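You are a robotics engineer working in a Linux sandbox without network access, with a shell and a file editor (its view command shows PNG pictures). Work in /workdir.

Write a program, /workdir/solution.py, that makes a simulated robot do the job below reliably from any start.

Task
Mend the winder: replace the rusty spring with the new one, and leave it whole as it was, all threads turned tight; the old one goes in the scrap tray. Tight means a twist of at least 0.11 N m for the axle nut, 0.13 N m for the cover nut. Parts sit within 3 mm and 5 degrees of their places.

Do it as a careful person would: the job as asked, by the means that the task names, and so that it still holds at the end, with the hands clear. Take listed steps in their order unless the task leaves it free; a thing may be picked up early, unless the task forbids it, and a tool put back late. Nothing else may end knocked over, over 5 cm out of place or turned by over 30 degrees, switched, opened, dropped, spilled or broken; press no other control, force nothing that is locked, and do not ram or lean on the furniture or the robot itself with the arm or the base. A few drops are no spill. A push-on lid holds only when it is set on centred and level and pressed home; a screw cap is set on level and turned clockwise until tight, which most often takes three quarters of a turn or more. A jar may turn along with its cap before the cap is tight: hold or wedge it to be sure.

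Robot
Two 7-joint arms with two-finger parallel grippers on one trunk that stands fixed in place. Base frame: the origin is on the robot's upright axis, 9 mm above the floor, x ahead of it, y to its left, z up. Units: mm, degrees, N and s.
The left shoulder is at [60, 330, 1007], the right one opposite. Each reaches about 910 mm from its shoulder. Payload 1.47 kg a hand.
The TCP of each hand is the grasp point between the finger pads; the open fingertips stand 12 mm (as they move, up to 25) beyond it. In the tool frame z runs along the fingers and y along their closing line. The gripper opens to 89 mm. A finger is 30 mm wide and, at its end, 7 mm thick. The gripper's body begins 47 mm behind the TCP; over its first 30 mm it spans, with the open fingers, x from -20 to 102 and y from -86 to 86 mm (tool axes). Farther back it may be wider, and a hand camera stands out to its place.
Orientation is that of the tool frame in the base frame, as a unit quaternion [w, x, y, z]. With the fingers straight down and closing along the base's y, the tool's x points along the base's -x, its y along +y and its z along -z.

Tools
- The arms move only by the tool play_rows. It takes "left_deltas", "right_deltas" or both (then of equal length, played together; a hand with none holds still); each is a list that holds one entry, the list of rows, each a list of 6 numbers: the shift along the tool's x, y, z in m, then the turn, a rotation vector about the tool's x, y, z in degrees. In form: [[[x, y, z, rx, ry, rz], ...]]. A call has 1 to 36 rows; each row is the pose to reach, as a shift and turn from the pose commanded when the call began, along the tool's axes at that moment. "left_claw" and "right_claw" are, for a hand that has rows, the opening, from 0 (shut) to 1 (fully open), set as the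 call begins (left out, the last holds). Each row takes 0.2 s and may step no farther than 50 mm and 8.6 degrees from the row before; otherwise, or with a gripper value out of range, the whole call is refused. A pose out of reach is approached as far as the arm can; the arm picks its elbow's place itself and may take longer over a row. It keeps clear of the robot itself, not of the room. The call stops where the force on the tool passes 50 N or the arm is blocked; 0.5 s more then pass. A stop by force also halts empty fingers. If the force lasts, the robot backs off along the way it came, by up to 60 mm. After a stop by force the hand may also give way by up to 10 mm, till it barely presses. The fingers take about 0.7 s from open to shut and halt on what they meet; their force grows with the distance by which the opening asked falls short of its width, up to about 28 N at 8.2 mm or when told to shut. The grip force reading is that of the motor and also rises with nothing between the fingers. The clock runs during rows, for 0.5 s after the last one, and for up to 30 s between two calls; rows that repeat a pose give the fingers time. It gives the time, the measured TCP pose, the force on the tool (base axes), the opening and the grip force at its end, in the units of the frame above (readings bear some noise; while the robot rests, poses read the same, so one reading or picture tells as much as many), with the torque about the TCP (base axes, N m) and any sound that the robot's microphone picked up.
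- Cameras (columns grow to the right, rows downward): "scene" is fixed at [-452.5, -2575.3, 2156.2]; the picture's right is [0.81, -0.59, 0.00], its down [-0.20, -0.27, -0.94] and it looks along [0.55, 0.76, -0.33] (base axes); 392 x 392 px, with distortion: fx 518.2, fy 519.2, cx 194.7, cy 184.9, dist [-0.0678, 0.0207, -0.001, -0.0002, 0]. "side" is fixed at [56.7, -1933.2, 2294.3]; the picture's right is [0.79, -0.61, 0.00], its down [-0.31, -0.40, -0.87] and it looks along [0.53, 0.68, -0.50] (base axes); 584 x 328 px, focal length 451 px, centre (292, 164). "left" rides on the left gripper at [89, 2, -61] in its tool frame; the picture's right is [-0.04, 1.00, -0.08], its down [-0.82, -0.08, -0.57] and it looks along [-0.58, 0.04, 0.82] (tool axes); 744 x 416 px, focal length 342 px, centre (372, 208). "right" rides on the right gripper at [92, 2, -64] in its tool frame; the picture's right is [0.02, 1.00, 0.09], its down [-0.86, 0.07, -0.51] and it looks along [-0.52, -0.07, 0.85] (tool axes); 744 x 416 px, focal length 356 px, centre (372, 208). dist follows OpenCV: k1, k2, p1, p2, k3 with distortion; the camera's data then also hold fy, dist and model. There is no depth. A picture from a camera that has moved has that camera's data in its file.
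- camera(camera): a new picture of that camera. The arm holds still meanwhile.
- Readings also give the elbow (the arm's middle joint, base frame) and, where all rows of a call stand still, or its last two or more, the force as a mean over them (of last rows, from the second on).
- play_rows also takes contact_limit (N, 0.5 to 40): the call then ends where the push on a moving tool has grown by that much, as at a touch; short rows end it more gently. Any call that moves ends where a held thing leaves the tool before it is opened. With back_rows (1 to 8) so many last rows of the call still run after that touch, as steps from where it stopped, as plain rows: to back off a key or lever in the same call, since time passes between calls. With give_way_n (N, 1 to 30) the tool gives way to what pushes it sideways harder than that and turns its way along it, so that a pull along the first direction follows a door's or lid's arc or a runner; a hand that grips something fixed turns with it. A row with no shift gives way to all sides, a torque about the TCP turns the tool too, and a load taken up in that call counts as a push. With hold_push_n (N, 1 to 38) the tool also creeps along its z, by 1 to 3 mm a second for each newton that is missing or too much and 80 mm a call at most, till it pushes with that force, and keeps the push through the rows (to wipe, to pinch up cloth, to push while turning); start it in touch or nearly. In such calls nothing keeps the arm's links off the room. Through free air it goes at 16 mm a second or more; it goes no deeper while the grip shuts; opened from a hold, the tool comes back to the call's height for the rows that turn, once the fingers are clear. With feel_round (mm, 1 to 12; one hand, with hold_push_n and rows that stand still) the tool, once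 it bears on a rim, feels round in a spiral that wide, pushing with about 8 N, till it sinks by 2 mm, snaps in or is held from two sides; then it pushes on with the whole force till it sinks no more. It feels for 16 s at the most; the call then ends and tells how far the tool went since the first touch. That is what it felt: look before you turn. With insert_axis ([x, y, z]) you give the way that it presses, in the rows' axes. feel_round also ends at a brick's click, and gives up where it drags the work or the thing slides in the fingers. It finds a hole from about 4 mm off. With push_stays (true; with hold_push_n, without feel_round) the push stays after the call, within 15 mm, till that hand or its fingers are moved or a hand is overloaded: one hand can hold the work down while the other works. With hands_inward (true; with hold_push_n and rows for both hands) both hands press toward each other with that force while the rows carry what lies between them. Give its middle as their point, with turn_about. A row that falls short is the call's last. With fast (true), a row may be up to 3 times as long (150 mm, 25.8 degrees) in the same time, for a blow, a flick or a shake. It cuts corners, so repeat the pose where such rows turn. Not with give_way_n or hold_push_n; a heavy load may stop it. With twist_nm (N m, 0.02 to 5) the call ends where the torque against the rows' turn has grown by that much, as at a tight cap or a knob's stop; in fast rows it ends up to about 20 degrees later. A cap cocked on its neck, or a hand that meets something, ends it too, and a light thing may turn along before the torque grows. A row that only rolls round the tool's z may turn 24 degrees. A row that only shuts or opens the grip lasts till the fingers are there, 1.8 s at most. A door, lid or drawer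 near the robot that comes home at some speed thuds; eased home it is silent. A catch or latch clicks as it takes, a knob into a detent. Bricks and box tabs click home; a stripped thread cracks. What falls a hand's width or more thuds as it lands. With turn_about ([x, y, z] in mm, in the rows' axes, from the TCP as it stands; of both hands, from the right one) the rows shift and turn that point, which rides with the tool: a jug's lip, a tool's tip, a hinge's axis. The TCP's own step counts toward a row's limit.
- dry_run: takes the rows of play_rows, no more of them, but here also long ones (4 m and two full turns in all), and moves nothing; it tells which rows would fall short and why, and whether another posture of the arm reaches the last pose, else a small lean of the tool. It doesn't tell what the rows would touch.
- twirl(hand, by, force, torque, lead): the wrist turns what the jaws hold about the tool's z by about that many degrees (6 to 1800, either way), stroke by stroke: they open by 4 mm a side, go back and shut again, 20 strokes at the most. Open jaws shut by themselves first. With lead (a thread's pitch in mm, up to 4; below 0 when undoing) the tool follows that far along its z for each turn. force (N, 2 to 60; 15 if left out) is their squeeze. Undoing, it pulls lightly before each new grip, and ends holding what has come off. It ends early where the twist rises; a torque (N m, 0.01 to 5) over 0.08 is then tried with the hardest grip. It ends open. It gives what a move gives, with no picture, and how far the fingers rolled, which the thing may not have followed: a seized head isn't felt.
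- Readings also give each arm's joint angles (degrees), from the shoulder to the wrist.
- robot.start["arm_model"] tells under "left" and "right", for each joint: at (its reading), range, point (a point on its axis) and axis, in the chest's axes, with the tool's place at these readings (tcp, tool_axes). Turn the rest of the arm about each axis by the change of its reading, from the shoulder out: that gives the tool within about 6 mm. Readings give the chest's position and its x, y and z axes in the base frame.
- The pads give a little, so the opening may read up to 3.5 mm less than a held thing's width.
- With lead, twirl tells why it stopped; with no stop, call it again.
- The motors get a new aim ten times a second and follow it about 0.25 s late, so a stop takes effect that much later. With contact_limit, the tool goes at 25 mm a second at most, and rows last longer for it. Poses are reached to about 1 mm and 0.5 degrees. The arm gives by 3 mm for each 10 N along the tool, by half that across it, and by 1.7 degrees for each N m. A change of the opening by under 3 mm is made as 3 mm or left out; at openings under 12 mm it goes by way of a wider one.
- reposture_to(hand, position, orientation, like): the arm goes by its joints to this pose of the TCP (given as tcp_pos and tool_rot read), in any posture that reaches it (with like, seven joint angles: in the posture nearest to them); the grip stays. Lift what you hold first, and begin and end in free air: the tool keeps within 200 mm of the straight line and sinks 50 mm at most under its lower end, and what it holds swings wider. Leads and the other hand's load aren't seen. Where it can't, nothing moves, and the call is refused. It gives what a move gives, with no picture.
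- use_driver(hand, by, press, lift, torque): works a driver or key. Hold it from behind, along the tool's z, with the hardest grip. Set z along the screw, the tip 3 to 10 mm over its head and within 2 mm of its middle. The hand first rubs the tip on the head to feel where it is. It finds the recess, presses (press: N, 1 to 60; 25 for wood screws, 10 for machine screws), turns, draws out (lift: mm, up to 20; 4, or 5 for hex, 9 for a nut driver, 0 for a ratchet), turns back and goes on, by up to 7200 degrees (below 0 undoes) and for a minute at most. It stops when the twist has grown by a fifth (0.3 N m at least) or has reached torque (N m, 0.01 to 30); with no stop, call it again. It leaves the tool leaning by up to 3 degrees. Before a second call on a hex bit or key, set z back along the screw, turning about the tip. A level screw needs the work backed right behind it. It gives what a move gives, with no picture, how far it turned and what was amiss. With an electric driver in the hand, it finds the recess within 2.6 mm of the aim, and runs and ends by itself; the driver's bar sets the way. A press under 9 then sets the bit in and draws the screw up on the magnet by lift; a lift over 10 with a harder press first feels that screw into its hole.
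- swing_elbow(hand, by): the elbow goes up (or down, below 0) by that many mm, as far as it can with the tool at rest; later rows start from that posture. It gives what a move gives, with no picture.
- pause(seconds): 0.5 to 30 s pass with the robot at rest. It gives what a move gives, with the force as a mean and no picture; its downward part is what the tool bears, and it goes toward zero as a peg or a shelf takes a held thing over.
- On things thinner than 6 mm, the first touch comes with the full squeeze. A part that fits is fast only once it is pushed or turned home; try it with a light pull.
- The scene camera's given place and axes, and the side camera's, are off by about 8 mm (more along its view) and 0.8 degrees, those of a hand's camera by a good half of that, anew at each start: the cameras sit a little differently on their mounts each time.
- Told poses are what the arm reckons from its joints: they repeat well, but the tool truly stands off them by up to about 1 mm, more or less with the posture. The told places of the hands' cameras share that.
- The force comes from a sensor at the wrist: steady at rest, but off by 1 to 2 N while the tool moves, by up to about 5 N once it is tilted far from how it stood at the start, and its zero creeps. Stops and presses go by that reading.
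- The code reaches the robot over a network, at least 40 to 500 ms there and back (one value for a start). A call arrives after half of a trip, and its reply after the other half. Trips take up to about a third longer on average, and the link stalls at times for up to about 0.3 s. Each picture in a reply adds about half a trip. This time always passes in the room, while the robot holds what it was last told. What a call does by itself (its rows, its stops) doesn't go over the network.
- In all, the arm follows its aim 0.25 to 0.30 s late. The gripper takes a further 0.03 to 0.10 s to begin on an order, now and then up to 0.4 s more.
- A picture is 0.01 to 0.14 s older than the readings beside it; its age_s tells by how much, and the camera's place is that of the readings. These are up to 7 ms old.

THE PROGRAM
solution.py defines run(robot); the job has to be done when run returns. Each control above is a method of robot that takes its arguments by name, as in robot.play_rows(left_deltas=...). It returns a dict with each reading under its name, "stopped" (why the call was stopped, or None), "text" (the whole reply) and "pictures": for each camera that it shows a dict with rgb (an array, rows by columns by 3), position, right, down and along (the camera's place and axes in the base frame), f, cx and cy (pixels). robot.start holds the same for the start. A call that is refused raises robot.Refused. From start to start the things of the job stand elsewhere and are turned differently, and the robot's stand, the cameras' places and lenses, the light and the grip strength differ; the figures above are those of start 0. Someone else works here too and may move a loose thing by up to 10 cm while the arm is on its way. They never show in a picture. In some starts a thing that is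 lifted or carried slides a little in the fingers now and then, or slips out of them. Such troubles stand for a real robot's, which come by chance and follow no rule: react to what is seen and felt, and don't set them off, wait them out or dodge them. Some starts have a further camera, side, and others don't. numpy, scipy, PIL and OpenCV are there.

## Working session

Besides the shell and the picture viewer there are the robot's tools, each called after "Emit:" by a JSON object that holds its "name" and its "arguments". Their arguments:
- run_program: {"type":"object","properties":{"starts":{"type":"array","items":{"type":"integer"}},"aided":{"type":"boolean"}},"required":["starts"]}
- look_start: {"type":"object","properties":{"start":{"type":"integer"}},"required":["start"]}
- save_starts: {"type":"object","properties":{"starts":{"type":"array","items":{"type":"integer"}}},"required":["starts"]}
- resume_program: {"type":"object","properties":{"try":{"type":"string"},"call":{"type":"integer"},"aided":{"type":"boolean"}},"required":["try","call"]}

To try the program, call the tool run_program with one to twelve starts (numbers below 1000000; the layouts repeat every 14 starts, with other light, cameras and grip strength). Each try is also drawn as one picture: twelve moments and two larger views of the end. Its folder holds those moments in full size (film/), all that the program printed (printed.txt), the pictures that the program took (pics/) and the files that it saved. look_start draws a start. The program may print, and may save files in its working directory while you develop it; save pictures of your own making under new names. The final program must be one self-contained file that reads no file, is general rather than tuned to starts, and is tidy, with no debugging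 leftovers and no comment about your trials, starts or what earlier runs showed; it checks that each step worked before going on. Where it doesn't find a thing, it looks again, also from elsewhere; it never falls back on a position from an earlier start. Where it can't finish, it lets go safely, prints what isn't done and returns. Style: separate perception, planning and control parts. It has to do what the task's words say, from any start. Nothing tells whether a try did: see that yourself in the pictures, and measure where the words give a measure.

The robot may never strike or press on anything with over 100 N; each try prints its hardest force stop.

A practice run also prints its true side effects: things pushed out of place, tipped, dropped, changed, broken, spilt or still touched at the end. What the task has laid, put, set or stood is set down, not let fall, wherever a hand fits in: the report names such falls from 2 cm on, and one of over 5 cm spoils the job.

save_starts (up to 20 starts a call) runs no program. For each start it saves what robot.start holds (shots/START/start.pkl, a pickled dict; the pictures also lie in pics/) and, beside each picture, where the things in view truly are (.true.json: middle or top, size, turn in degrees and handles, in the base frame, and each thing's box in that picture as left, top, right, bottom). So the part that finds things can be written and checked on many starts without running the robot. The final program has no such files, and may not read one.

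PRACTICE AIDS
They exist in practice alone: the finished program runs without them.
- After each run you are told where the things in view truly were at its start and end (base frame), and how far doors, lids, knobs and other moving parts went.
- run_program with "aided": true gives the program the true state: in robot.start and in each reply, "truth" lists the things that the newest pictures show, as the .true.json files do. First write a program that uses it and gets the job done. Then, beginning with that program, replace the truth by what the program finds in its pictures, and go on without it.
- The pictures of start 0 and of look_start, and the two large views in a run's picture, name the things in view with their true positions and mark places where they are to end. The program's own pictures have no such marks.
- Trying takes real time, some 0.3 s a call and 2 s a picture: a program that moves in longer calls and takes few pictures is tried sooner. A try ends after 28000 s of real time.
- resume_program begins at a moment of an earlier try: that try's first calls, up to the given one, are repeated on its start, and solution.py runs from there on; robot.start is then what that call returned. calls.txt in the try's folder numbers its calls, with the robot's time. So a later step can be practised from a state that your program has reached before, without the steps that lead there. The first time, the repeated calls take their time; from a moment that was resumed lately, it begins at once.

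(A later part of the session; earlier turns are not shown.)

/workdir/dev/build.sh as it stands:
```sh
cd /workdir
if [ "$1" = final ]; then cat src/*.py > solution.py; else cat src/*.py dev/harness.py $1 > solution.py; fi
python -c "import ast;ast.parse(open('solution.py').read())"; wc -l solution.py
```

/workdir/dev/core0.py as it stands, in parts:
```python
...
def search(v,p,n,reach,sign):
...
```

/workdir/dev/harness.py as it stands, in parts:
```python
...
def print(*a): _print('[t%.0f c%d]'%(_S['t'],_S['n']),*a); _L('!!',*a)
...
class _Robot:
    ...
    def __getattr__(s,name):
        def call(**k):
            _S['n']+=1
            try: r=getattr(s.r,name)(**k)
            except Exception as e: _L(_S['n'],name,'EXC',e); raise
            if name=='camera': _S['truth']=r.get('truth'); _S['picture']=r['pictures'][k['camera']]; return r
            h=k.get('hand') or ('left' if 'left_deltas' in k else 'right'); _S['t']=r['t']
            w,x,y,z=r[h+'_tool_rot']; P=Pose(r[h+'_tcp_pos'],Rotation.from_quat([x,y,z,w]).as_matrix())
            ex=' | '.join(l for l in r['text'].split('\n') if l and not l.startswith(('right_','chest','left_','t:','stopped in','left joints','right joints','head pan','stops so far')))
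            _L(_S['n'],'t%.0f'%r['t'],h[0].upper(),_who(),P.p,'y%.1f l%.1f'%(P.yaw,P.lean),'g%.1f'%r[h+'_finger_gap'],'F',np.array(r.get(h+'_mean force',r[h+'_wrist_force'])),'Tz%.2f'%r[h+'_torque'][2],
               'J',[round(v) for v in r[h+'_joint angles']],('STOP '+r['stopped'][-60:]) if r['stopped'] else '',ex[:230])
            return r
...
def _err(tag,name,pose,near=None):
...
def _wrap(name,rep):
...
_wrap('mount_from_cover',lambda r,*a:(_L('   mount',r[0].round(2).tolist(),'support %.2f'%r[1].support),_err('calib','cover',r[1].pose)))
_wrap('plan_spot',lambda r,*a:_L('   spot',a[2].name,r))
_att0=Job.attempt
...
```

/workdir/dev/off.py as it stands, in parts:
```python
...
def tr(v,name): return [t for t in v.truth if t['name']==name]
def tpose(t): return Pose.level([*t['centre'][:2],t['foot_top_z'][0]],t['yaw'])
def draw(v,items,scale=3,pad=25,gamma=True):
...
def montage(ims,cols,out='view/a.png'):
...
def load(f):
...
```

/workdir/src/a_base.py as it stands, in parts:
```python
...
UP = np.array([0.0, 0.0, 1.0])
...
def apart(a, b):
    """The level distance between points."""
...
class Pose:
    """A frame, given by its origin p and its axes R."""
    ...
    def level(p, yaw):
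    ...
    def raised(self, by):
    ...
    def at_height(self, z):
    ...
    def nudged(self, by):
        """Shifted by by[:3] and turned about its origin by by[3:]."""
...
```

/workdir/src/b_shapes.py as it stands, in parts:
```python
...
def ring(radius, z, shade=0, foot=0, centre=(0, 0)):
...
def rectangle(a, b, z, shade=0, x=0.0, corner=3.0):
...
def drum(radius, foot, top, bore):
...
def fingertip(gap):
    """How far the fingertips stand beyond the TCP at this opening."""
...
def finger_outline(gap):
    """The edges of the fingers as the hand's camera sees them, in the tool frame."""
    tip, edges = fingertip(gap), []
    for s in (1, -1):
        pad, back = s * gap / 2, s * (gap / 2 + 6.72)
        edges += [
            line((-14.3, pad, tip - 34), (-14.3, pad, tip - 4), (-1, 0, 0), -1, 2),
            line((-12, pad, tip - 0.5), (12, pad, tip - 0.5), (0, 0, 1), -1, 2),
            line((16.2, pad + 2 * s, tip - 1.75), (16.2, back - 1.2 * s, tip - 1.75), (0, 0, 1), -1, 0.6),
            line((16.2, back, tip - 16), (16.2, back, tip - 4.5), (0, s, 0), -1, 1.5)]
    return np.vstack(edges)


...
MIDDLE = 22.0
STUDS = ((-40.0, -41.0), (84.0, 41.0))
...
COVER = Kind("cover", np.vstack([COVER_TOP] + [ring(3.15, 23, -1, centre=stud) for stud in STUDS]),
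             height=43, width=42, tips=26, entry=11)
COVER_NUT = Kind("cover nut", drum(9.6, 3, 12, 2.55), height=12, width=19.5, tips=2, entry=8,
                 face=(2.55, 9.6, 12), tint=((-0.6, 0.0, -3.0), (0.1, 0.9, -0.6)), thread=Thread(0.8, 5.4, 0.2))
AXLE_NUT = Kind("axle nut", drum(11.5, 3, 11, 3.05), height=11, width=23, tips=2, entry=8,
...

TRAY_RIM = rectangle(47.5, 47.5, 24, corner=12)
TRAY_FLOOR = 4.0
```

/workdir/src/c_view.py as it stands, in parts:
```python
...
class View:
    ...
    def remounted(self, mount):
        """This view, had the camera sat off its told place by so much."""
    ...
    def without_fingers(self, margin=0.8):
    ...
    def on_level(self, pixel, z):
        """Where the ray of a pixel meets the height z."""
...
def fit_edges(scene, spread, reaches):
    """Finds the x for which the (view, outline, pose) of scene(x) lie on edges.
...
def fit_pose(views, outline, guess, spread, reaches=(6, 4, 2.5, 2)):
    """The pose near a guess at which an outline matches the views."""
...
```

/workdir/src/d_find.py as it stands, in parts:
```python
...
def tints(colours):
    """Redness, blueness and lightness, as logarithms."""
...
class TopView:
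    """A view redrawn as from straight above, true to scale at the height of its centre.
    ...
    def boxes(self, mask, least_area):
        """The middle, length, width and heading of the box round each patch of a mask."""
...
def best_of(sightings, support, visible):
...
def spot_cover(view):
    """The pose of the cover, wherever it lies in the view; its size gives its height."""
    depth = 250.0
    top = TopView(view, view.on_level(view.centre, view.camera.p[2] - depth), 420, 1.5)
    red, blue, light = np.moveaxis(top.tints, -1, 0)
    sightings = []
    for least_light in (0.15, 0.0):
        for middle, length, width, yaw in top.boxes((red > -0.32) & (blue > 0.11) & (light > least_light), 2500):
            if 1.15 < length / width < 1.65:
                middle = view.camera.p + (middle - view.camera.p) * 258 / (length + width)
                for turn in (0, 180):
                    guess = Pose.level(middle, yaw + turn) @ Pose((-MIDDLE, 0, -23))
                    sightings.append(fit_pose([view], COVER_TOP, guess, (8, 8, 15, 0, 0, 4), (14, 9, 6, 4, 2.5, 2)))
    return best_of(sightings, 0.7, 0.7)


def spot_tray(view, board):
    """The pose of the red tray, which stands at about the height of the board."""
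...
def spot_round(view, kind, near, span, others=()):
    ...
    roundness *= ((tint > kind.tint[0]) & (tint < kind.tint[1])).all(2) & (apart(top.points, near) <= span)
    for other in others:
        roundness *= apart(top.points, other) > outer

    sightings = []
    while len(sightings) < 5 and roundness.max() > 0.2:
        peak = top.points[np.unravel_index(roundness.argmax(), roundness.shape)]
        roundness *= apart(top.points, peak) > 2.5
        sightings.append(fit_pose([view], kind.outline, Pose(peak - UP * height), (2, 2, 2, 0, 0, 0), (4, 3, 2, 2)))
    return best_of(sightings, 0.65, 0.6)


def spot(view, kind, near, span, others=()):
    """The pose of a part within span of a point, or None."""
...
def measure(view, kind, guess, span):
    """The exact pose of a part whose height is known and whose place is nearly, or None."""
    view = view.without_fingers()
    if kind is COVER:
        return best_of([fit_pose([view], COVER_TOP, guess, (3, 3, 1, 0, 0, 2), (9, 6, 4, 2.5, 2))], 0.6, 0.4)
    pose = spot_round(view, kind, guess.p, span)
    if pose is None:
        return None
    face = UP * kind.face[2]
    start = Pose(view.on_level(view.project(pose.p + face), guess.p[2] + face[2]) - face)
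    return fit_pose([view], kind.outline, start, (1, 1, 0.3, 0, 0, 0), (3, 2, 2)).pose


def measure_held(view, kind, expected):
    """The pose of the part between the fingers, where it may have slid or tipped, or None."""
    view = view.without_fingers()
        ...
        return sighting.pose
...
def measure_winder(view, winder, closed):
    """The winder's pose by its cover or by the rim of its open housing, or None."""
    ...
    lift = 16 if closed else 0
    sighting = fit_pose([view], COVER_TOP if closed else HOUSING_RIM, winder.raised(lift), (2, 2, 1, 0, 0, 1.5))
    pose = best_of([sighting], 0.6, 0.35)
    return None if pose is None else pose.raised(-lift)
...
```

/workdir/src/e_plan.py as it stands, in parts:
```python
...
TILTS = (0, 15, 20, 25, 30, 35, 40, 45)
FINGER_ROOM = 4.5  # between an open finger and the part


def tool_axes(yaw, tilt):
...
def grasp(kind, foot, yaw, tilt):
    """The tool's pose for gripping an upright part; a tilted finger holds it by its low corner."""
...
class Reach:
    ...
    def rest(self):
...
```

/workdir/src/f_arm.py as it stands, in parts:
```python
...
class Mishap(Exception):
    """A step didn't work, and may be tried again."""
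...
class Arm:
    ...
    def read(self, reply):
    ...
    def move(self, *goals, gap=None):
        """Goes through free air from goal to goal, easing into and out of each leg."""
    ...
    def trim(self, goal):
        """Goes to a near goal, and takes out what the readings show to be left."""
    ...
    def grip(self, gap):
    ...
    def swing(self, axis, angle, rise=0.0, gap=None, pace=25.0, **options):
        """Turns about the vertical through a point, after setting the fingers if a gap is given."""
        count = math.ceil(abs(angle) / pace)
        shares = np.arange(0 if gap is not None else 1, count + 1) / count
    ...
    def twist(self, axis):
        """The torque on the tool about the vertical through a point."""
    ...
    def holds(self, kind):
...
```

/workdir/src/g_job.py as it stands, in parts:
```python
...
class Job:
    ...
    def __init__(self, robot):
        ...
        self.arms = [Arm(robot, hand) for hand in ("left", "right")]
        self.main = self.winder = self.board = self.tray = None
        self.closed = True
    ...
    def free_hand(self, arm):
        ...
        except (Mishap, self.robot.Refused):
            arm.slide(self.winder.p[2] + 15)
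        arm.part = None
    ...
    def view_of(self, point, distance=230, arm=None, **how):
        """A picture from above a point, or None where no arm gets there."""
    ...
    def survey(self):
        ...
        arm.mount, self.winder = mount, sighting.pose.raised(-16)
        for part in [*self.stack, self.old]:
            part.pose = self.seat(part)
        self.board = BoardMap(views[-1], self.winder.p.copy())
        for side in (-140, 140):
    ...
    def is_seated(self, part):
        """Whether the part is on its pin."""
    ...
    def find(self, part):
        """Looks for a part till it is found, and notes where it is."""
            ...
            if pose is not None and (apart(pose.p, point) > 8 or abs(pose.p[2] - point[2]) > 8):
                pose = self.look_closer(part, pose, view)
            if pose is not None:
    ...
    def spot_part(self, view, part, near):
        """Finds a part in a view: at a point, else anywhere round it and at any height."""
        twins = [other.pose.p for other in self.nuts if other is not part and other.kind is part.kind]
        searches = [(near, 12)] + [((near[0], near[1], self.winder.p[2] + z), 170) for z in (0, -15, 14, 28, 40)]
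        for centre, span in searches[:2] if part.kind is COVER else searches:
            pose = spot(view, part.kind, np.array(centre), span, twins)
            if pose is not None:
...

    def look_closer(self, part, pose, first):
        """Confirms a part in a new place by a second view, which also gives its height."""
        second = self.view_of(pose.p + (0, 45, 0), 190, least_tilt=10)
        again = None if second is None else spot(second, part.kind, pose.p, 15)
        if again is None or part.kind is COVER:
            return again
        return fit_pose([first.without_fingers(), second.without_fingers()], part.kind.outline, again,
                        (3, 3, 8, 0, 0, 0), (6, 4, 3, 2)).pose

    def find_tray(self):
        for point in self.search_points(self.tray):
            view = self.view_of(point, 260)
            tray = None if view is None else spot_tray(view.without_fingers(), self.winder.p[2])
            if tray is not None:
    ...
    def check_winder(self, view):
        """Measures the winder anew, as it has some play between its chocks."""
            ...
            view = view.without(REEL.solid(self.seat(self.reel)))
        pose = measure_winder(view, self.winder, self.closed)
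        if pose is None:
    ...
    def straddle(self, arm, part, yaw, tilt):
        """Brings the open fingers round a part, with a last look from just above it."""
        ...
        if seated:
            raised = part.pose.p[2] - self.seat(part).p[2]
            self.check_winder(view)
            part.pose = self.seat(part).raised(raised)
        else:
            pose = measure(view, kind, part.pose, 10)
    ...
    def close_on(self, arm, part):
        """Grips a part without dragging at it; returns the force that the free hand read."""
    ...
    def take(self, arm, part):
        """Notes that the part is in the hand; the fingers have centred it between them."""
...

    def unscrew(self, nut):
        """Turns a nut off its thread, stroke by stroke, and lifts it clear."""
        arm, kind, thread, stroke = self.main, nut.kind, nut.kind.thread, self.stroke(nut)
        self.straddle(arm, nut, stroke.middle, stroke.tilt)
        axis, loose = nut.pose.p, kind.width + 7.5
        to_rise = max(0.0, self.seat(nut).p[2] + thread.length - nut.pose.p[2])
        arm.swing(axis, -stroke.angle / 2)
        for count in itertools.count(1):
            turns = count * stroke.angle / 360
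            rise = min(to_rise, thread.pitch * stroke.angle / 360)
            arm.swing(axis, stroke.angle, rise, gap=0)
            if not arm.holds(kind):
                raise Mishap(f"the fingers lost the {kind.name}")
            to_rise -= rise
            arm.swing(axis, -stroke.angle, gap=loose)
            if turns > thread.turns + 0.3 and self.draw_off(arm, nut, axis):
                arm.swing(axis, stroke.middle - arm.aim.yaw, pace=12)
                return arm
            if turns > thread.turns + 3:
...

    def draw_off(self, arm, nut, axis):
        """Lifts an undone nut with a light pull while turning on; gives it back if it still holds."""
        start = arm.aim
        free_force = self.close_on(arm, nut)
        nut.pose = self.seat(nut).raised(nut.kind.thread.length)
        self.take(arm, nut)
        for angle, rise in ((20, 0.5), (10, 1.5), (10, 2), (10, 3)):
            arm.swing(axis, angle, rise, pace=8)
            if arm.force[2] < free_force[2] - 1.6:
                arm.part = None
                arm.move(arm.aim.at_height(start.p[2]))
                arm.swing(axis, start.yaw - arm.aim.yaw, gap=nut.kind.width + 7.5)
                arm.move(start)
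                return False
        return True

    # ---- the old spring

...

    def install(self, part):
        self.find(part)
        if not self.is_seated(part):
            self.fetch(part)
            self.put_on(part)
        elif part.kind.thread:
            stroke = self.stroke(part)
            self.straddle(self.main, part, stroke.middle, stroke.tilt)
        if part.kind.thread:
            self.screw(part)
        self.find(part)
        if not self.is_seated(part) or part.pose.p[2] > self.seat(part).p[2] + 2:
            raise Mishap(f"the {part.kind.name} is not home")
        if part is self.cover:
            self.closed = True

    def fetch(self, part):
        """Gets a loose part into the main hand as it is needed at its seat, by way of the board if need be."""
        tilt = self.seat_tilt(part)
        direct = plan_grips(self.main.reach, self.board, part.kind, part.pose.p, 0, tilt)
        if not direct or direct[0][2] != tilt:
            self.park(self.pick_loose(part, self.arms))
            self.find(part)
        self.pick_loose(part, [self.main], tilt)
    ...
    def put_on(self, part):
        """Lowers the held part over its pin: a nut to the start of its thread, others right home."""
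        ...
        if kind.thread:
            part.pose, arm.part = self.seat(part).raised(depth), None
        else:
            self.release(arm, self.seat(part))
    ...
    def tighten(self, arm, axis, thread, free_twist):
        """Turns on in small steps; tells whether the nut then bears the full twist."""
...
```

View /workdir/view/a.png

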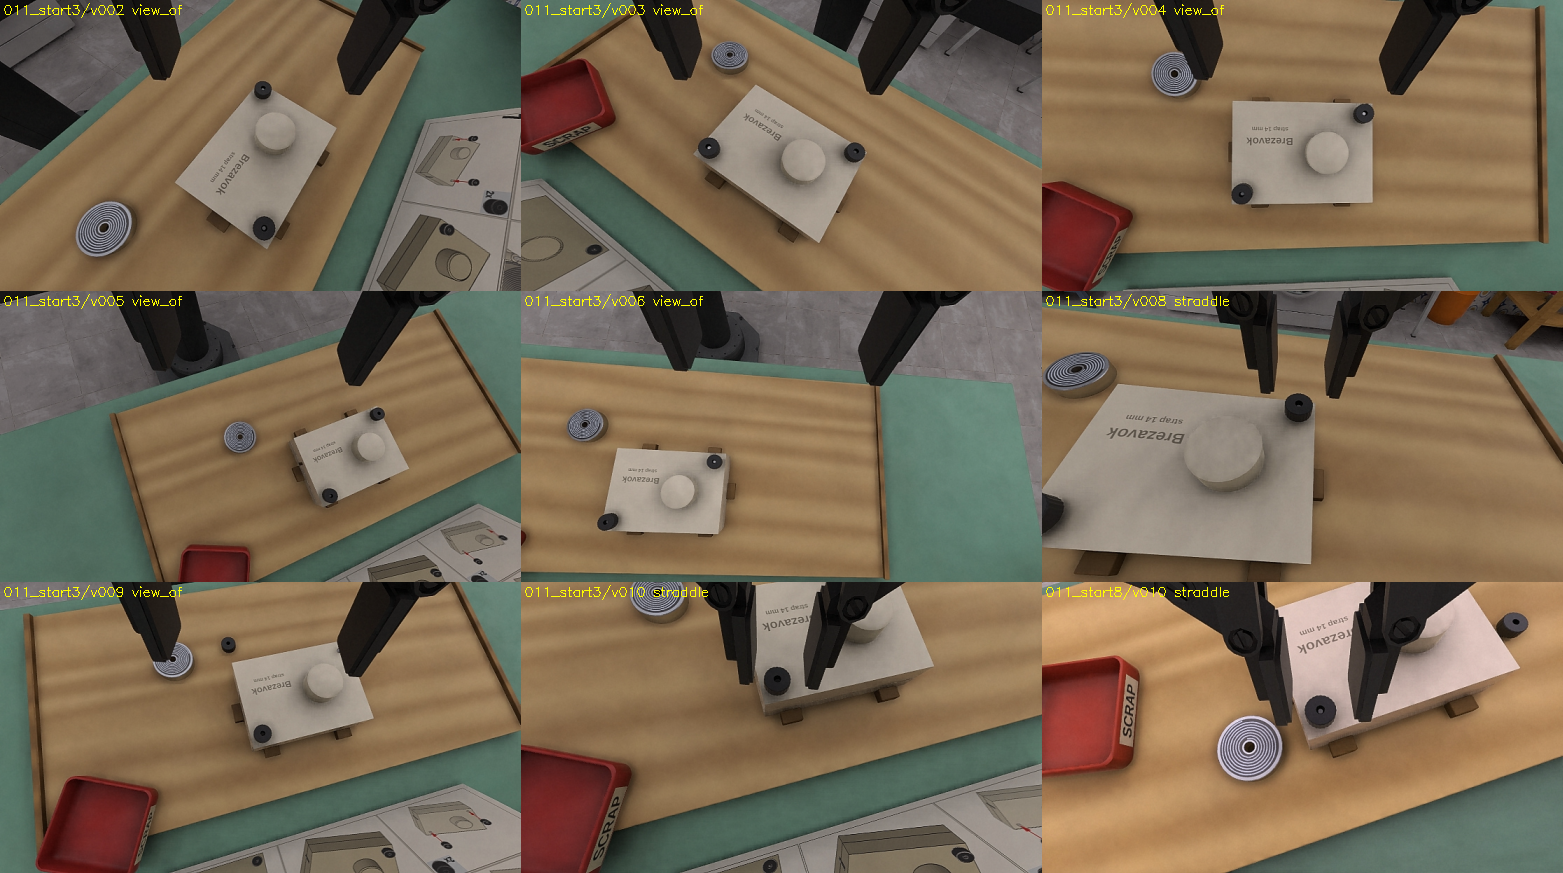

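```bash
cd /workdir; cat >> dev/off.py <<'E'
def geo(views,T,fn,k0,sp,psp=[2,2,2,0,0,0],reaches=(5,3,2,2)):
    k0=np.array(k0,float)
    x,s,vis=fit_edges(lambda x:[(v,fn(*(k0+x[6:])),T.nudged(x[:6])) for v in views],[*psp,*sp],reaches)
    return x[:6],k0+x[6:],s,vis,[(fn(*(k0+x[6:])),T.nudged(x[:6]))]
def RG(r,z,n,sh=0,ft=0,c=(0,0)):
    o=ring(n,z,sh,ft); o[:,:2]=o[:,:2]*r/n+c; return o
def RQ(a,b,z,sh,A=75,B=54,c=5):
    o=rectangle(A,B,z,sh,0,c); o[:,0]*=a/A; o[:,1]*=b/B; return o
E
cat > /tmp/t6.py <<'E'
exec(open('/workdir/dev/off.py').read())
ims=[]
for s in (0,3,8,13):
    V={n:load(f'runs/011_start{s}/v{n:03d}.pkl') for n in (2,3,4,5,7,8,9,10)}; m=V[5].d['mount']
    V={n:v.remounted(m).without_fingers() for n,v in V.items()}
    W=Pose(*V[7].d['winder'])
    for st,ns in ((STUDS[0],(2,3,4,7,8)),(STUDS[0],(7,)),(STUDS[0],(8,)),(STUDS[1],(2,3,4)),(STUDS[1],(10,))):
        t=min(tr(V[7],'cover nut'),key=lambda t:apart(t['centre'],W@[*st,0])); dz=t['foot_top_z'][0]-tr(V[7],'winder housing')[0]['foot_top_z'][0]
        x,k,su,vi,it=geo([V[n] for n in ns],W@Pose([*st,dz]),lambda r,h,q,rf:np.vstack([RG(r,12,10),RG(rf,h,10,0,1),RG(q,12,5,-1)]),[9.8,3,2.6,9.8],[1,1,1,.01],[1,1,0,0,0,0])
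        print(s,ns,dz,x[:2],k,round(su,2))
        if s in (3,8) and len(ns)==1: ims.append(draw(V[ns[0]],it,-300,8))
    for n in (3,9):
        if not tr(V[n],'scrap tray'): continue
        T=tpose(tr(V[n],'scrap tray')[0]).at_height(W.p[2]); x,k,su,vi,it=geo([V[n]],T,lambda a,b:np.vstack([RQ(a,a,24,0,47,47,12),RQ(b,b,24,0,47,47,12)]),[47.3,44.5],[1,1],[2,2,0,0,0,2],(3,2,2))
        print('  tray',x,k,round(su,2),round(vi,2),spot_tray(V[n],W.p[2]) and spot_tray(V[n],W.p[2]).p-T.p)
        if n==9: ims.append(draw(V[n],it,-300,8))
montage(ims,5)
E
python /tmp/t6.py
```

```text
0 (2, 3, 4, 7, 8) 39.0 [0.32 0.16] [9.46 3.86 2.69 9.8 ] 0.77
0 (7,) 39.0 [0.78 0.29] [9.8  3.   2.98 9.8 ] 0.88
0 (8,) 39.0 [0.31 0.62] [9.28 3.75 2.51 9.8 ] 0.83
0 (2, 3, 4) 39.0 [-0.18  0.25] [9.74 4.99 2.78 9.8 ] 0.77
0 (10,) 39.0 [-0.51  0.41] [9.78 4.51 2.68 9.8 ] 0.97
  tray [ 0.2  -0.35  0.    0.    0.    0.6 ] [47.43 44.97] 0.81 0.99 [-0.94 -6.44 -5.69]
  tray [0.69 0.61 0.   0.   0.   0.56] [46.92 44.81] 0.79 1.0 [-0.25 -1.89 -3.36]
3 (2, 3, 4, 7, 8) 40.0 [ 0.03 -0.17] [9.52 3.54 2.58 9.8 ] 0.88
3 (7,) 40.0 [ 0.08 -0.46] [9.93 3.   2.74 9.8 ] 1.0
3 (8,) 40.0 [-0.03 -0.16] [9.38 3.48 2.58 9.8 ] 0.87
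3 (2, 3, 4) 40.0 [-0.13 -0.  ] [9.81 3.98 2.73 9.8 ] 0.86
3 (10,) 40.0 [-0.13  0.14] [9.66 3.61 2.68 9.8 ] 0.94
  tray [0.69 0.51 0.   0.   0.   0.6 ] [46.95 44.89] 0.88 0.69 [-3.76  9.47  2.65]
  tray [0.32 0.7  0.   0.   0.   0.49] [46.9  44.78] 0.99 0.76 [3.46 1.59 2.24]
8 (2, 3, 4, 7, 8) 40.0 [ 0.04 -0.21] [9.63 3.64 2.63 9.8 ] 0.83
8 (7,) 40.0 [ 0.07 -0.05] [9.88 3.   2.75 9.8 ] 0.93
8 (8,) 40.0 [-0.44 -0.3 ] [9.45 3.47 2.65 9.8 ] 0.84
8 (2, 3, 4) 40.0 [-0.13  0.14] [9.71 3.46 2.63 9.8 ] 0.89
8 (10,) 40.0 [ 0.72 -0.36] [9.77 4.15 2.76 9.8 ] 0.98
  tray [-0.62  0.36  0.    0.    0.    0.12] [47.1  44.58] 0.88 0.29 None
  tray [-0.79  0.65  0.    0.    0.    0.27] [46.81 44.75] 0.99 1.0 [-2.78 -2.02 -3.49]
13 (2, 3, 4, 7, 8) 40.0 [ 0.27 -0.08] [9.47 3.7  2.59 9.8 ] 0.84
13 (7,) 40.0 [ 0.34 -0.1 ] [9.66 3.   2.99 9.8 ] 0.91
13 (8,) 40.0 [0.32 0.02] [9.34 3.7  2.56 9.8 ] 0.86
13 (2, 3, 4) 41.0 [-0.15  0.5 ] [9.73 4.33 2.69 9.8 ] 0.85
13 (10,) 41.0 [0.59 0.56] [9.7  4.5  2.66 9.8 ] 0.97
  tray [-1.25 -0.58  0.    0.    0.    0.7 ] [46.9  44.84] 0.84 0.82 [-0.68 -7.02 -4.65]
  tray [-1.17 -1.32  0.    0.    0.    0.56] [47.1  44.92] 0.99 1.0 [-3.45 -2.19 -3.01]
```

View /workdir/view/a.png

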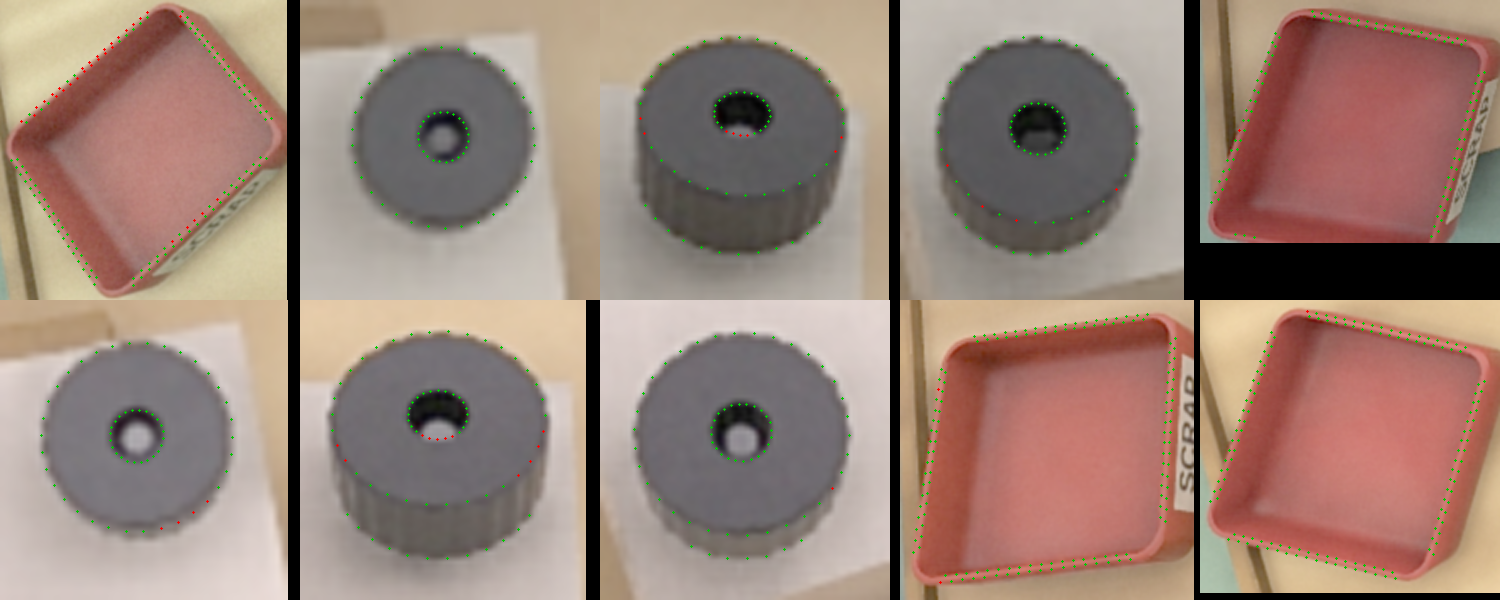

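```bash
cd /workdir; cat > dev/ed.py <<'E'
def ed(f,*pairs):
    f='/workdir/'+f; s=open(f).read()
    for a,b in zip(pairs[::2],pairs[1::2]):
        assert s.count(a)==1,(f,s.count(a),a[:70]); s=s.replace(a,b)
    open(f,'w').write(s)
def edf(f,name,new):
    """replace a whole def (method or function)"""
    import re
    f='/workdir/'+f; s=open(f).read(); m=re.search(r'^( *)def %s\('%name,s,re.M); assert m,name
    ind=len(m.group(1)); rest=s[m.end():]; e=re.search(r'\n\n+(?= {0,%d}\S)|\n*\Z'%ind,rest)
    new=new.strip('\n')
    s=s[:m.start()]+new+rest[e.start():] if new else s[:m.start()]+rest[e.end():]
    open(f,'w').write(s)
E
cat > /tmp/p.py <<'E'
exec(open('/workdir/dev/ed.py').read())
ed('src/b_shapes.py',"tip, edges = fingertip(gap), []","tip, edges = fingertip(gap) - 0.6, []",
"drum(9.6, 3, 12, 2.55)","drum(9.65, 3.5, 12, 2.65)","face=(2.55, 9.6, 12)","face=(2.65, 9.65, 12)",
"TRAY_RIM = rectangle(47.5, 47.5, 24, corner=12)","TRAY_RIM = np.vstack([rectangle(47, 47, 24, corner=12), rectangle(44.8, 44.8, 24, -1, corner=12)])")
edf('src/d_find.py','spot_tray','''
def spot_tray(view, level):
    """The pose of the red tray, which stands on the board, at the height level, or beside it."""
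    sightings = []
    for z in (level, level - BOARD_THICKNESS):
        top = TopView(view, view.on_level(view.centre, z + 24), 380, 1.5)
        for middle, length, width, yaw in top.boxes(top.tints[..., 0] > 0.4, 2500):
            if width > 75 and length < 135:
                for shift in itertools.product((0, -5, 5), (0, -5, 5), (-24,)):
                    guess = Pose.level(middle + shift, yaw)
                    sightings.append(fit_pose([view], TRAY_RIM, guess, (5, 5, 0.2, 0, 0, 5), (7, 4, 2.5, 1.5, 1.5)))
    return best_of(sightings, 0.6, 0.55)
''')
ed('src/b_shapes.py',"TRAY_FLOOR = 4.0\n","TRAY_FLOOR = 4.0\nBOARD_THICKNESS = 15.0\n")
ed('src/d_find.py','''    sightings = []
    while len(sightings) < 5''','''    sightings = []
    spread = (2, 2, 0 if kind.thread else 4, 0, 0, 0)  # a nut is too small for its size to tell its height
    while len(sightings) < 5''',"Pose(peak - UP * height), (2, 2, 2, 0, 0, 0), (4, 3, 2, 2))","Pose(peak - UP * height), spread, (4, 3, 2, 2))",
"(1, 1, 0.3, 0, 0, 0), (3, 2, 2)).pose","(1, 1, 0, 0, 0, 0), (3, 2, 2)).pose",
"(2, 2, 1, 0, 0, 1.5))\n    pose = best_of([sighting], 0.6, 0.35)","(2, 2, 0.3, 0, 0, 1.5))\n    pose = best_of([sighting], 0.6, 0.15)",
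'''def measure_held(''','''def triangulate(kind, *sights):
    """The foot of a round part that was spotted, at whatever height, in several views."""
    face, matrix, vector = UP * kind.face[2], 0, 0
    for view, pose in sights:
        ray = pose.p + face - view.camera.p
        across = np.eye(3) - np.outer(ray, ray) / (ray @ ray)
        matrix, vector = matrix + across, vector + across @ view.camera.p
    return np.linalg.solve(matrix, vector) - face


def measure_rise(view, kind, seat):
    """How high over its seat a part stands on its pin, or None. The view has to be a slanting one."""
    view = view.without_fingers()
    pose = best_of([fit_pose([view], kind.outline, seat.raised(z), (0.15, 0.15, 3, 0, 0, 0), (3, 2, 2))
                    for z in (0, 3, 6, 10)], 0.5, 0.5)
    return None if pose is None else pose.p[2] - seat.p[2]


def measure_held(''')
J='src/g_job.py'
s=open('/workdir/'+J).read(); s=s.replace("self.winder.p[2]","self.level"); open('/workdir/'+J,'w').write(s)
ed(J,"self.main = self.winder = self.board = self.tray = None","self.main = self.winder = self.level = self.board = self.tray = None",
"        for part in [*self.stack, self.old]:\n            part.pose = self.seat(part)\n","        self.level = self.winder.p[2]\n        for part in [*self.stack, self.old]:\n            part.pose = self.seat(part)\n",
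"measure_winder(view, self.winder, self.closed)","measure_winder(view, self.winder.at_height(self.level), self.closed)",
'''            raised = part.pose.p[2] - self.seat(part).p[2]
            self.check_winder(view)
            part.pose = self.seat(part).raised(raised)
''','''            self.check_winder(view)
            part.pose = self.seat(part)
''',"        foot[2] = self.level\n","")
edf(J,'look_closer','''
    def look_closer(self, part, pose, first):
        """Confirms a part in a new place by a view from another side, which also gives its height."""
        aside = math.copysign(90, pose.p[1] - first.camera.p[1])
        second = self.view_of(pose.p + (0, aside, 0), 210)
        again = None if second is None else spot(second, part.kind, pose.p, 40, self.twins(part))
        if again is None or part.kind is COVER:
            return again
        return Pose(triangulate(part.kind, (first, pose), (second, again)))

    def twins(self, part):
        return [other.pose.p for other in self.nuts if other is not part and other.kind is part.kind]
''')
ed(J,"        twins = [other.pose.p for other in self.nuts if other is not part and other.kind is part.kind]\n","","np.array(centre), span, twins)","np.array(centre), span, self.twins(part))")
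edf(J,'unscrew','''
    def unscrew(self, nut):
        """Turns a nut off its thread, stroke by stroke, and lifts it clear."""
        arm, kind, thread, stroke = self.main, nut.kind, nut.kind.thread, self.stroke(nut)
        self.straddle(arm, nut, stroke.middle, stroke.tilt)
        axis, lead = nut.pose.p, thread.pitch * stroke.angle / 360
        arm.swing(axis, -stroke.angle / 2)
        for count in range(1, math.ceil((thread.turns + 3) * 360 / stroke.angle)):
            arm.swing(axis, stroke.angle, lead, gap=0)
            if not arm.holds(kind):
                break
            arm.swing(axis, -stroke.angle, -lead, gap=kind.width + STROKE_ROOM)
            if count * stroke.angle / 360 > thread.turns + 0.3 and self.draw_off(arm, nut, axis):
                arm.swing(axis, stroke.middle - arm.aim.yaw, pace=12)
                return arm
        arm.swing(axis, stroke.middle - arm.aim.yaw, gap=kind.width + STROKE_ROOM)
        raise Mishap(f"the {kind.name} does not come off")
''')
edf(J,'draw_off','''
    def draw_off(self, arm, nut, axis):
        """Lifts an undone nut with a light pull while turning on; gives it back if it still holds."""
        start, length = arm.aim, nut.kind.thread.length
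        arm.move(start.raised(length))
        free_force = self.close_on(arm, nut)
        nut.pose = self.seat(nut).raised(length)
        self.take(arm, nut)
        for angle, rise in ((20, 0.5), (10, 1.2), (10, 1.8), (10, 3)):
            arm.swing(axis, angle, rise, pace=8)
            if arm.force[2] < free_force[2] - 1.6:
                arm.part = None
                arm.move(arm.aim.at_height(start.p[2] + length))
                arm.swing(axis, start.yaw - arm.aim.yaw, -length, gap=nut.kind.width + STROKE_ROOM)
                return False
        return True
''')
edf(J,'install','''
    def install(self, part):
        self.find(part)
        if not self.is_seated(part):
            self.fetch(part)
            self.put_on(part)
        elif part.kind.thread:
            stroke = self.stroke(part)
            self.straddle(self.main, part, stroke.middle, stroke.tilt)
            self.screw(part, 0)
        self.check_home(part)

    def check_home(self, part):
        seat = self.seat(part)
        aside = math.copysign(110, (self.winder @ (MIDDLE, 0, 0))[1] - seat.p[1])
        view = self.view_of(seat.p + (-20, aside, 0), 220, self.main) or self.view_of(self.winder.p, 260, self.main)
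        if part is self.cover:
            self.closed = measure_winder(view, self.winder, True) is not None
        self.check_winder(view)
        rise = measure_rise(view, part.kind, self.seat(part))
        if rise is None or rise > 2.5:
            raise Mishap(f"the {part.kind.name} is not home")
''')
ed(J,'''            part.pose, arm.part = self.seat(part).raised(depth), None
''','''            part.pose, arm.part = self.seat(part), None
            self.screw(part, kind.thread.turns - 0.5)
''')
edf(J,'screw','''
    def screw(self, nut, free_turns):
        """Turns a nut, which the fingers are round, down and tight; briskly for the first free_turns."""
        arm, kind, thread, stroke = self.main, nut.kind, nut.kind.thread, self.stroke(nut)
        axis, loose = self.seat(nut).p, kind.width + STROKE_ROOM
        arm.grip(loose)
        arm.trim(grasp(kind, axis, stroke.middle, stroke.tilt))
        turned, tight = 0.0, False
        while not tight and turned < (thread.turns + 3) * 360:
            brisk = turned + stroke.angle < free_turns * 360
            angle = stroke.angle if brisk else min(stroke.angle, 240)
            lead = thread.pitch * angle / 360
            start = grasp(kind, axis + UP * lead, stroke.high, stroke.tilt)
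            arm.swing(axis, stroke.high - arm.aim.yaw, start.p[2] - arm.aim.p[2], gap=loose)
            free_twist = arm.twist(axis)
            stopped = arm.swing(axis, -angle, -lead, gap=0, pace=22 if brisk else 7, twist_nm=0.09)
            turned += stroke.high - arm.aim.yaw + 5 * stopped
            if not arm.holds(kind):
                break
            if stopped or arm.twist(axis) - free_twist > 0.08:
                tight = self.tighten(arm, axis, thread, free_twist)
        arm.grip(loose)
        arm.swing(axis, stroke.middle - arm.aim.yaw, gap=loose)
        if not tight:
            raise Mishap(f"the {kind.name} does not come tight")
''')
ed('src/e_plan.py',"FINGER_ROOM = 4.5  # between an open finger and the part\n","FINGER_ROOM = 4.5  # between an open finger and the part\nSTROKE_ROOM = 7.5  # how far the fingers open to go back round a nut\n")
ed('src/f_arm.py',"count = math.ceil(abs(angle) / pace)","count = max(1, math.ceil(abs(angle) / pace))")
ed('dev/harness.py',"_wrap('plan_spot'","_wrap('measure_rise',lambda r,v,k,seat:_err('rise %s'%(r and round(r,1)),k.name,seat.raised(r or 0)))\n_wrap('plan_spot'","('STOP '+r['stopped'][-60:])","('STOP '+r['stopped'].replace('stopped in row','').replace('(left hand)','').replace('(right hand)','')[:50])")
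E
python /tmp/p.py; python /tmp/t6.py | grep tray; sh dev/build.sh
```

```text
  tray [ 0.2  -0.35  0.    0.    0.    0.6 ] [47.43 44.97] 0.81 0.99 [0.54 0.36 0.37]
  tray [0.69 0.61 0.   0.   0.   0.56] [46.92 44.81] 0.79 1.0 [ 0.64  0.49 -0.13]
  tray [0.69 0.51 0.   0.   0.   0.6 ] [46.95 44.89] 0.88 0.69 [-6.    3.97 -0.03]
  tray [0.32 0.7  0.   0.   0.   0.49] [46.9  44.78] 0.99 0.76 [ 2.33 -0.44 -0.12]
  tray [-0.62  0.36  0.    0.    0.    0.12] [47.1  44.58] 0.88 0.29 None
  tray [-0.79  0.65  0.    0.    0.    0.27] [46.81 44.75] 0.99 1.0 [-0.99  0.35 -0.36]
  tray [-1.25 -0.58  0.    0.    0.    0.7 ] [46.9  44.84] 0.84 0.82 [-1.24 -0.67 -0.02]
  tray [-1.17 -1.32  0.    0.    0.    0.56] [47.1  44.92] 0.99 1.0 [-1.09 -1.08  0.33]
1456 solution.py
```

Emit:
{"name": "run_program", "arguments": {"starts": [0,3,8,13], "aided": true}}

```text
start 0: the program ran to its end; ended at 646 s after 324 calls; force stops 0; side effects: none; picture: runs/012_start0/film.png
truly, at the start (base frame, mm): new spring middle [815.0, -34.0, 742.0], turned -58.0 degrees; winder cover middle [734.0, 125.0, 773.0], turned -88.0 degrees; cover nut middle [691.0, 186.0, 781.0], turned -88.0 degrees; cover nut middle [776.0, 64.0, 781.0], turned 180.0 degrees; winder scrap top [733.0, -119.0, 740.0], turned 111.0 degrees; winder work board middle [694.0, 124.0, 733.0], turned -88.0 degrees; winder housing middle [734.0, 125.0, 761.0], turned -88.0 degrees; scrap tray middle [733.0, -119.0, 748.0], turned 111.0 degrees
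truly, at the end (base frame, mm): new spring middle [815.0, -35.0, 742.0], turned -58.0 degrees; strap reel middle [613.0, 147.0, 749.0], turned -89.0 degrees; guide roller middle [705.0, 75.0, 752.0], turned -89.0 degrees; guide roller middle [737.0, 76.0, 752.0], turned -88.0 degrees; winder cover middle [733.0, 302.0, 757.0], turned -89.0 degrees; rusty spring middle [656.0, -39.0, 742.0], turned 28.0 degrees; winder scrap top [733.0, -119.0, 740.0], turned 111.0 degrees; winder work board middle [694.0, 124.0, 733.0], turned -88.0 degrees; winder housing middle [734.0, 126.0, 761.0], turned -89.0 degrees; scrap tray middle [733.0, -119.0, 748.0], turned 111.0 degrees
[t436 c216] While trying to lay the rusty spring in the scrap tray: the tray is no longer where it was.
[t475 c237] While trying to lay the rusty spring in the scrap tray: the tray is no longer where it was.
[t513 c256] While trying to lay the rusty spring in the scrap tray: the tray is no longer where it was.
[t553 c277] While trying to lay the rusty spring in the scrap tray: the tray is no longer where it was.
[t592 c298] While trying to lay the rusty spring in the scrap tray: the tray is no longer where it was.
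[t632 c319] While trying to lay the rusty spring in the scrap tray: the tray is no longer where it was.
[t642 c323] Stopping: could not lay the rusty spring in the scrap tray.
[t646 c324] Not done: lay the rusty spring in the scrap tray; fit the new spring; fit the reel; fit the axle nut; fit the cover; fit the cover nut; fit the cover nut.

start 3: the program ran to its end; ended at 572 s after 298 calls; force stops 0; side effects: none; picture: runs/012_start3/film.png
truly, at the start (base frame, mm): new spring middle [640.0, 1.0, 759.0], turned 97.0 degrees; winder cover middle [736.0, 146.0, 791.0], turned -92.0 degrees; cover nut middle [697.0, 209.0, 799.0], turned 32.0 degrees; winder scrap top [819.0, -114.0, 757.0], turned 152.0 degrees; winder work board middle [696.0, 147.0, 750.0], turned -92.0 degrees; winder housing middle [736.0, 145.0, 778.0], turned -92.0 degrees; scrap tray middle [819.0, -114.0, 765.0], turned 152.0 degrees
truly, at the end (base frame, mm): new spring middle [640.0, 1.0, 759.0], turned 97.0 degrees; strap reel middle [616.0, 166.0, 766.0], turned -93.0 degrees; guide roller middle [703.0, 97.0, 769.0], turned -94.0 degrees; guide roller middle [735.0, 96.0, 769.0], turned -93.0 degrees; winder cover middle [789.0, 339.0, 774.0], turned -92.0 degrees; axle nut middle [584.0, 80.0, 758.0], turned -173.0 degrees; cover nut middle [635.0, 78.0, 759.0], turned 117.0 degrees; cover nut middle [695.0, 31.0, 759.0], turned 167.0 degrees; rusty spring middle [666.0, 213.0, 768.0], turned -88.0 degrees; winder scrap top [819.0, -114.0, 757.0], turned 152.0 degrees; winder work board middle [696.0, 147.0, 750.0], turned -92.0 degrees; winder housing middle [736.0, 146.0, 778.0], turned -92.0 degrees; scrap tray middle [819.0, -114.0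, 765.0], turned 152.0 degrees
[t410 c215] While trying to lay the rusty spring in the scrap tray: the tray is no longer where it was.
[t447 c236] While trying to lay the rusty spring in the scrap tray: the tray is no longer where it was.
[t498 c265] While trying to lay the rusty spring in the scrap tray: the rusty spring is no longer where it was.
[t520 c275] While trying to lay the rusty spring in the scrap tray: the rusty spring is no longer where it was.
[t542 c285] While trying to lay the rusty spring in the scrap tray: the rusty spring is no longer where it was.
[t564 c295] While trying to lay the rusty spring in the scrap tray: the rusty spring is no longer where it was.
[t567 c297] Stopping: could not lay the rusty spring in the scrap tray.
[t572 c298] Not done: lay the rusty spring in the scrap tray; fit the new spring; fit the reel; fit the axle nut; fit the cover; fit the cover nut; fit the cover nut.

start 8: the program ran to its end; ended at 671 s after 314 calls; force stops 0; side effects: none; picture: runs/012_start8/film.png
truly, at the start (base frame, mm): new spring middle [766.0, 14.0, 748.0], turned 176.0 degrees; winder cover middle [736.0, 135.0, 780.0], turned -94.0 degrees; cover nut middle [699.0, 200.0, 788.0], turned -58.0 degrees; cover nut middle [773.0, 71.0, 788.0], turned -92.0 degrees; winder scrap top [685.0, -117.0, 746.0], turned 164.0 degrees; winder work board middle [696.0, 138.0, 739.0], turned -94.0 degrees; scrap tray middle [685.0, -117.0, 754.0], turned 164.0 degrees; winder housing middle [736.0, 135.0, 767.0], turned -94.0 degrees
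truly, at the end (base frame, mm): new spring middle [767.0, 14.0, 748.0], turned 176.0 degrees; strap reel middle [618.0, 157.0, 755.0], turned -93.0 degrees; guide roller middle [735.0, 84.0, 758.0], turned -94.0 degrees; winder cover middle [679.0, 314.0, 764.0], turned -94.0 degrees; axle nut middle [687.0, 15.0, 748.0], turned 174.0 degrees; cover nut middle [621.0, 71.0, 748.0], turned -119.0 degrees; rusty spring middle [566.0, -53.0, 748.0], turned -153.0 degrees; winder scrap top [686.0, -116.0, 746.0], turned 164.0 degrees; winder work board middle [696.0, 138.0, 739.0], turned -94.0 degrees; scrap tray middle [686.0, -116.0, 754.0], turned 164.0 degrees; winder housing middle [736.0, 135.0, 767.0], turned -94.0 degrees
[t452 c208] While trying to lay the rusty spring in the scrap tray: the rusty spring found no footing.
[t494 c229] While trying to lay the rusty spring in the scrap tray: the tray is no longer where it was.
[t536 c250] While trying to lay the rusty spring in the scrap tray: the tray is no longer where it was.
[t583 c273] While trying to lay the rusty spring in the scrap tray: the rusty spring found no footing.
[t625 c293] While trying to lay the rusty spring in the scrap tray: the tray is no longer where it was.
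[t663 c311] While trying to lay the rusty spring in the scrap tray: the fingers missed the rusty spring.
[t668 c313] Stopping: could not lay the rusty spring in the scrap tray.
[t671 c314] Not done: lay the rusty spring in the scrap tray; fit the new spring; fit the reel; fit the axle nut; fit the cover; fit the cover nut; fit the cover nut.

start 13: the program ran to its end; ended at 582 s after 324 calls; force stops 0; side effects: none; picture: runs/012_start13/film.png
truly, at the start (base frame, mm): new spring middle [662.0, -58.0, 746.0], turned 169.0 degrees; winder cover middle [715.0, 73.0, 778.0], turned -93.0 degrees; cover nut middle [677.0, 137.0, 786.0], turned -109.0 degrees; cover nut middle [753.0, 9.0, 787.0], turned -128.0 degrees; winder scrap top [713.0, -182.0, 744.0], turned 50.0 degrees; winder work board middle [675.0, 75.0, 737.0], turned -93.0 degrees; scrap tray middle [713.0, -182.0, 752.0], turned 50.0 degrees; winder housing middle [715.0, 73.0, 765.0], turned -93.0 degrees
truly, at the end (base frame, mm): new spring middle [662.0, -58.0, 746.0], turned 169.0 degrees; strap reel middle [599.0, 94.0, 753.0], turned -96.0 degrees; guide roller middle [683.0, 24.0, 756.0], turned -93.0 degrees; guide roller middle [715.0, 23.0, 756.0], turned -95.0 degrees; winder cover middle [658.0, 252.0, 762.0], turned -93.0 degrees; cover nut middle [722.0, 225.0, 746.0], turned 8.0 degrees; cover nut middle [600.0, -83.0, 746.0], turned -104.0 degrees; rusty spring middle [578.0, -144.0, 746.0], turned -130.0 degrees; winder scrap top [713.0, -182.0, 744.0], turned 50.0 degrees; scrap tray middle [713.0, -182.0, 752.0], turned 50.0 degrees; winder work board middle [675.0, 75.0, 737.0], turned -93.0 degrees; winder housing middle [716.0,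 73.0, 765.0], turned -93.0 degrees
[t316 c157] While trying to take off the axle nut: a move was stopped.
[t410 c220] While trying to lay the rusty spring in the scrap tray: the tray is no longer where it was.
[t444 c239] While trying to lay the rusty spring in the scrap tray: the tray is no longer where it was.
[t470 c258] While trying to lay the rusty spring in the scrap tray: the tray is no longer where it was.
[t507 c279] While trying to lay the rusty spring in the scrap tray: the tray is no longer where it was.
[t534 c298] While trying to lay the rusty spring in the scrap tray: the tray is no longer where it was.
[t570 c319] While trying to lay the rusty spring in the scrap tray: the tray is no longer where it was.
[t579 c323] Stopping: could not lay the rusty spring in the scrap tray.
[t582 c324] Not done: lay the rusty spring in the scrap tray; fit the new spring; fit the reel; fit the axle nut; fit the cover; fit the cover nut; fit the cover nut.
```

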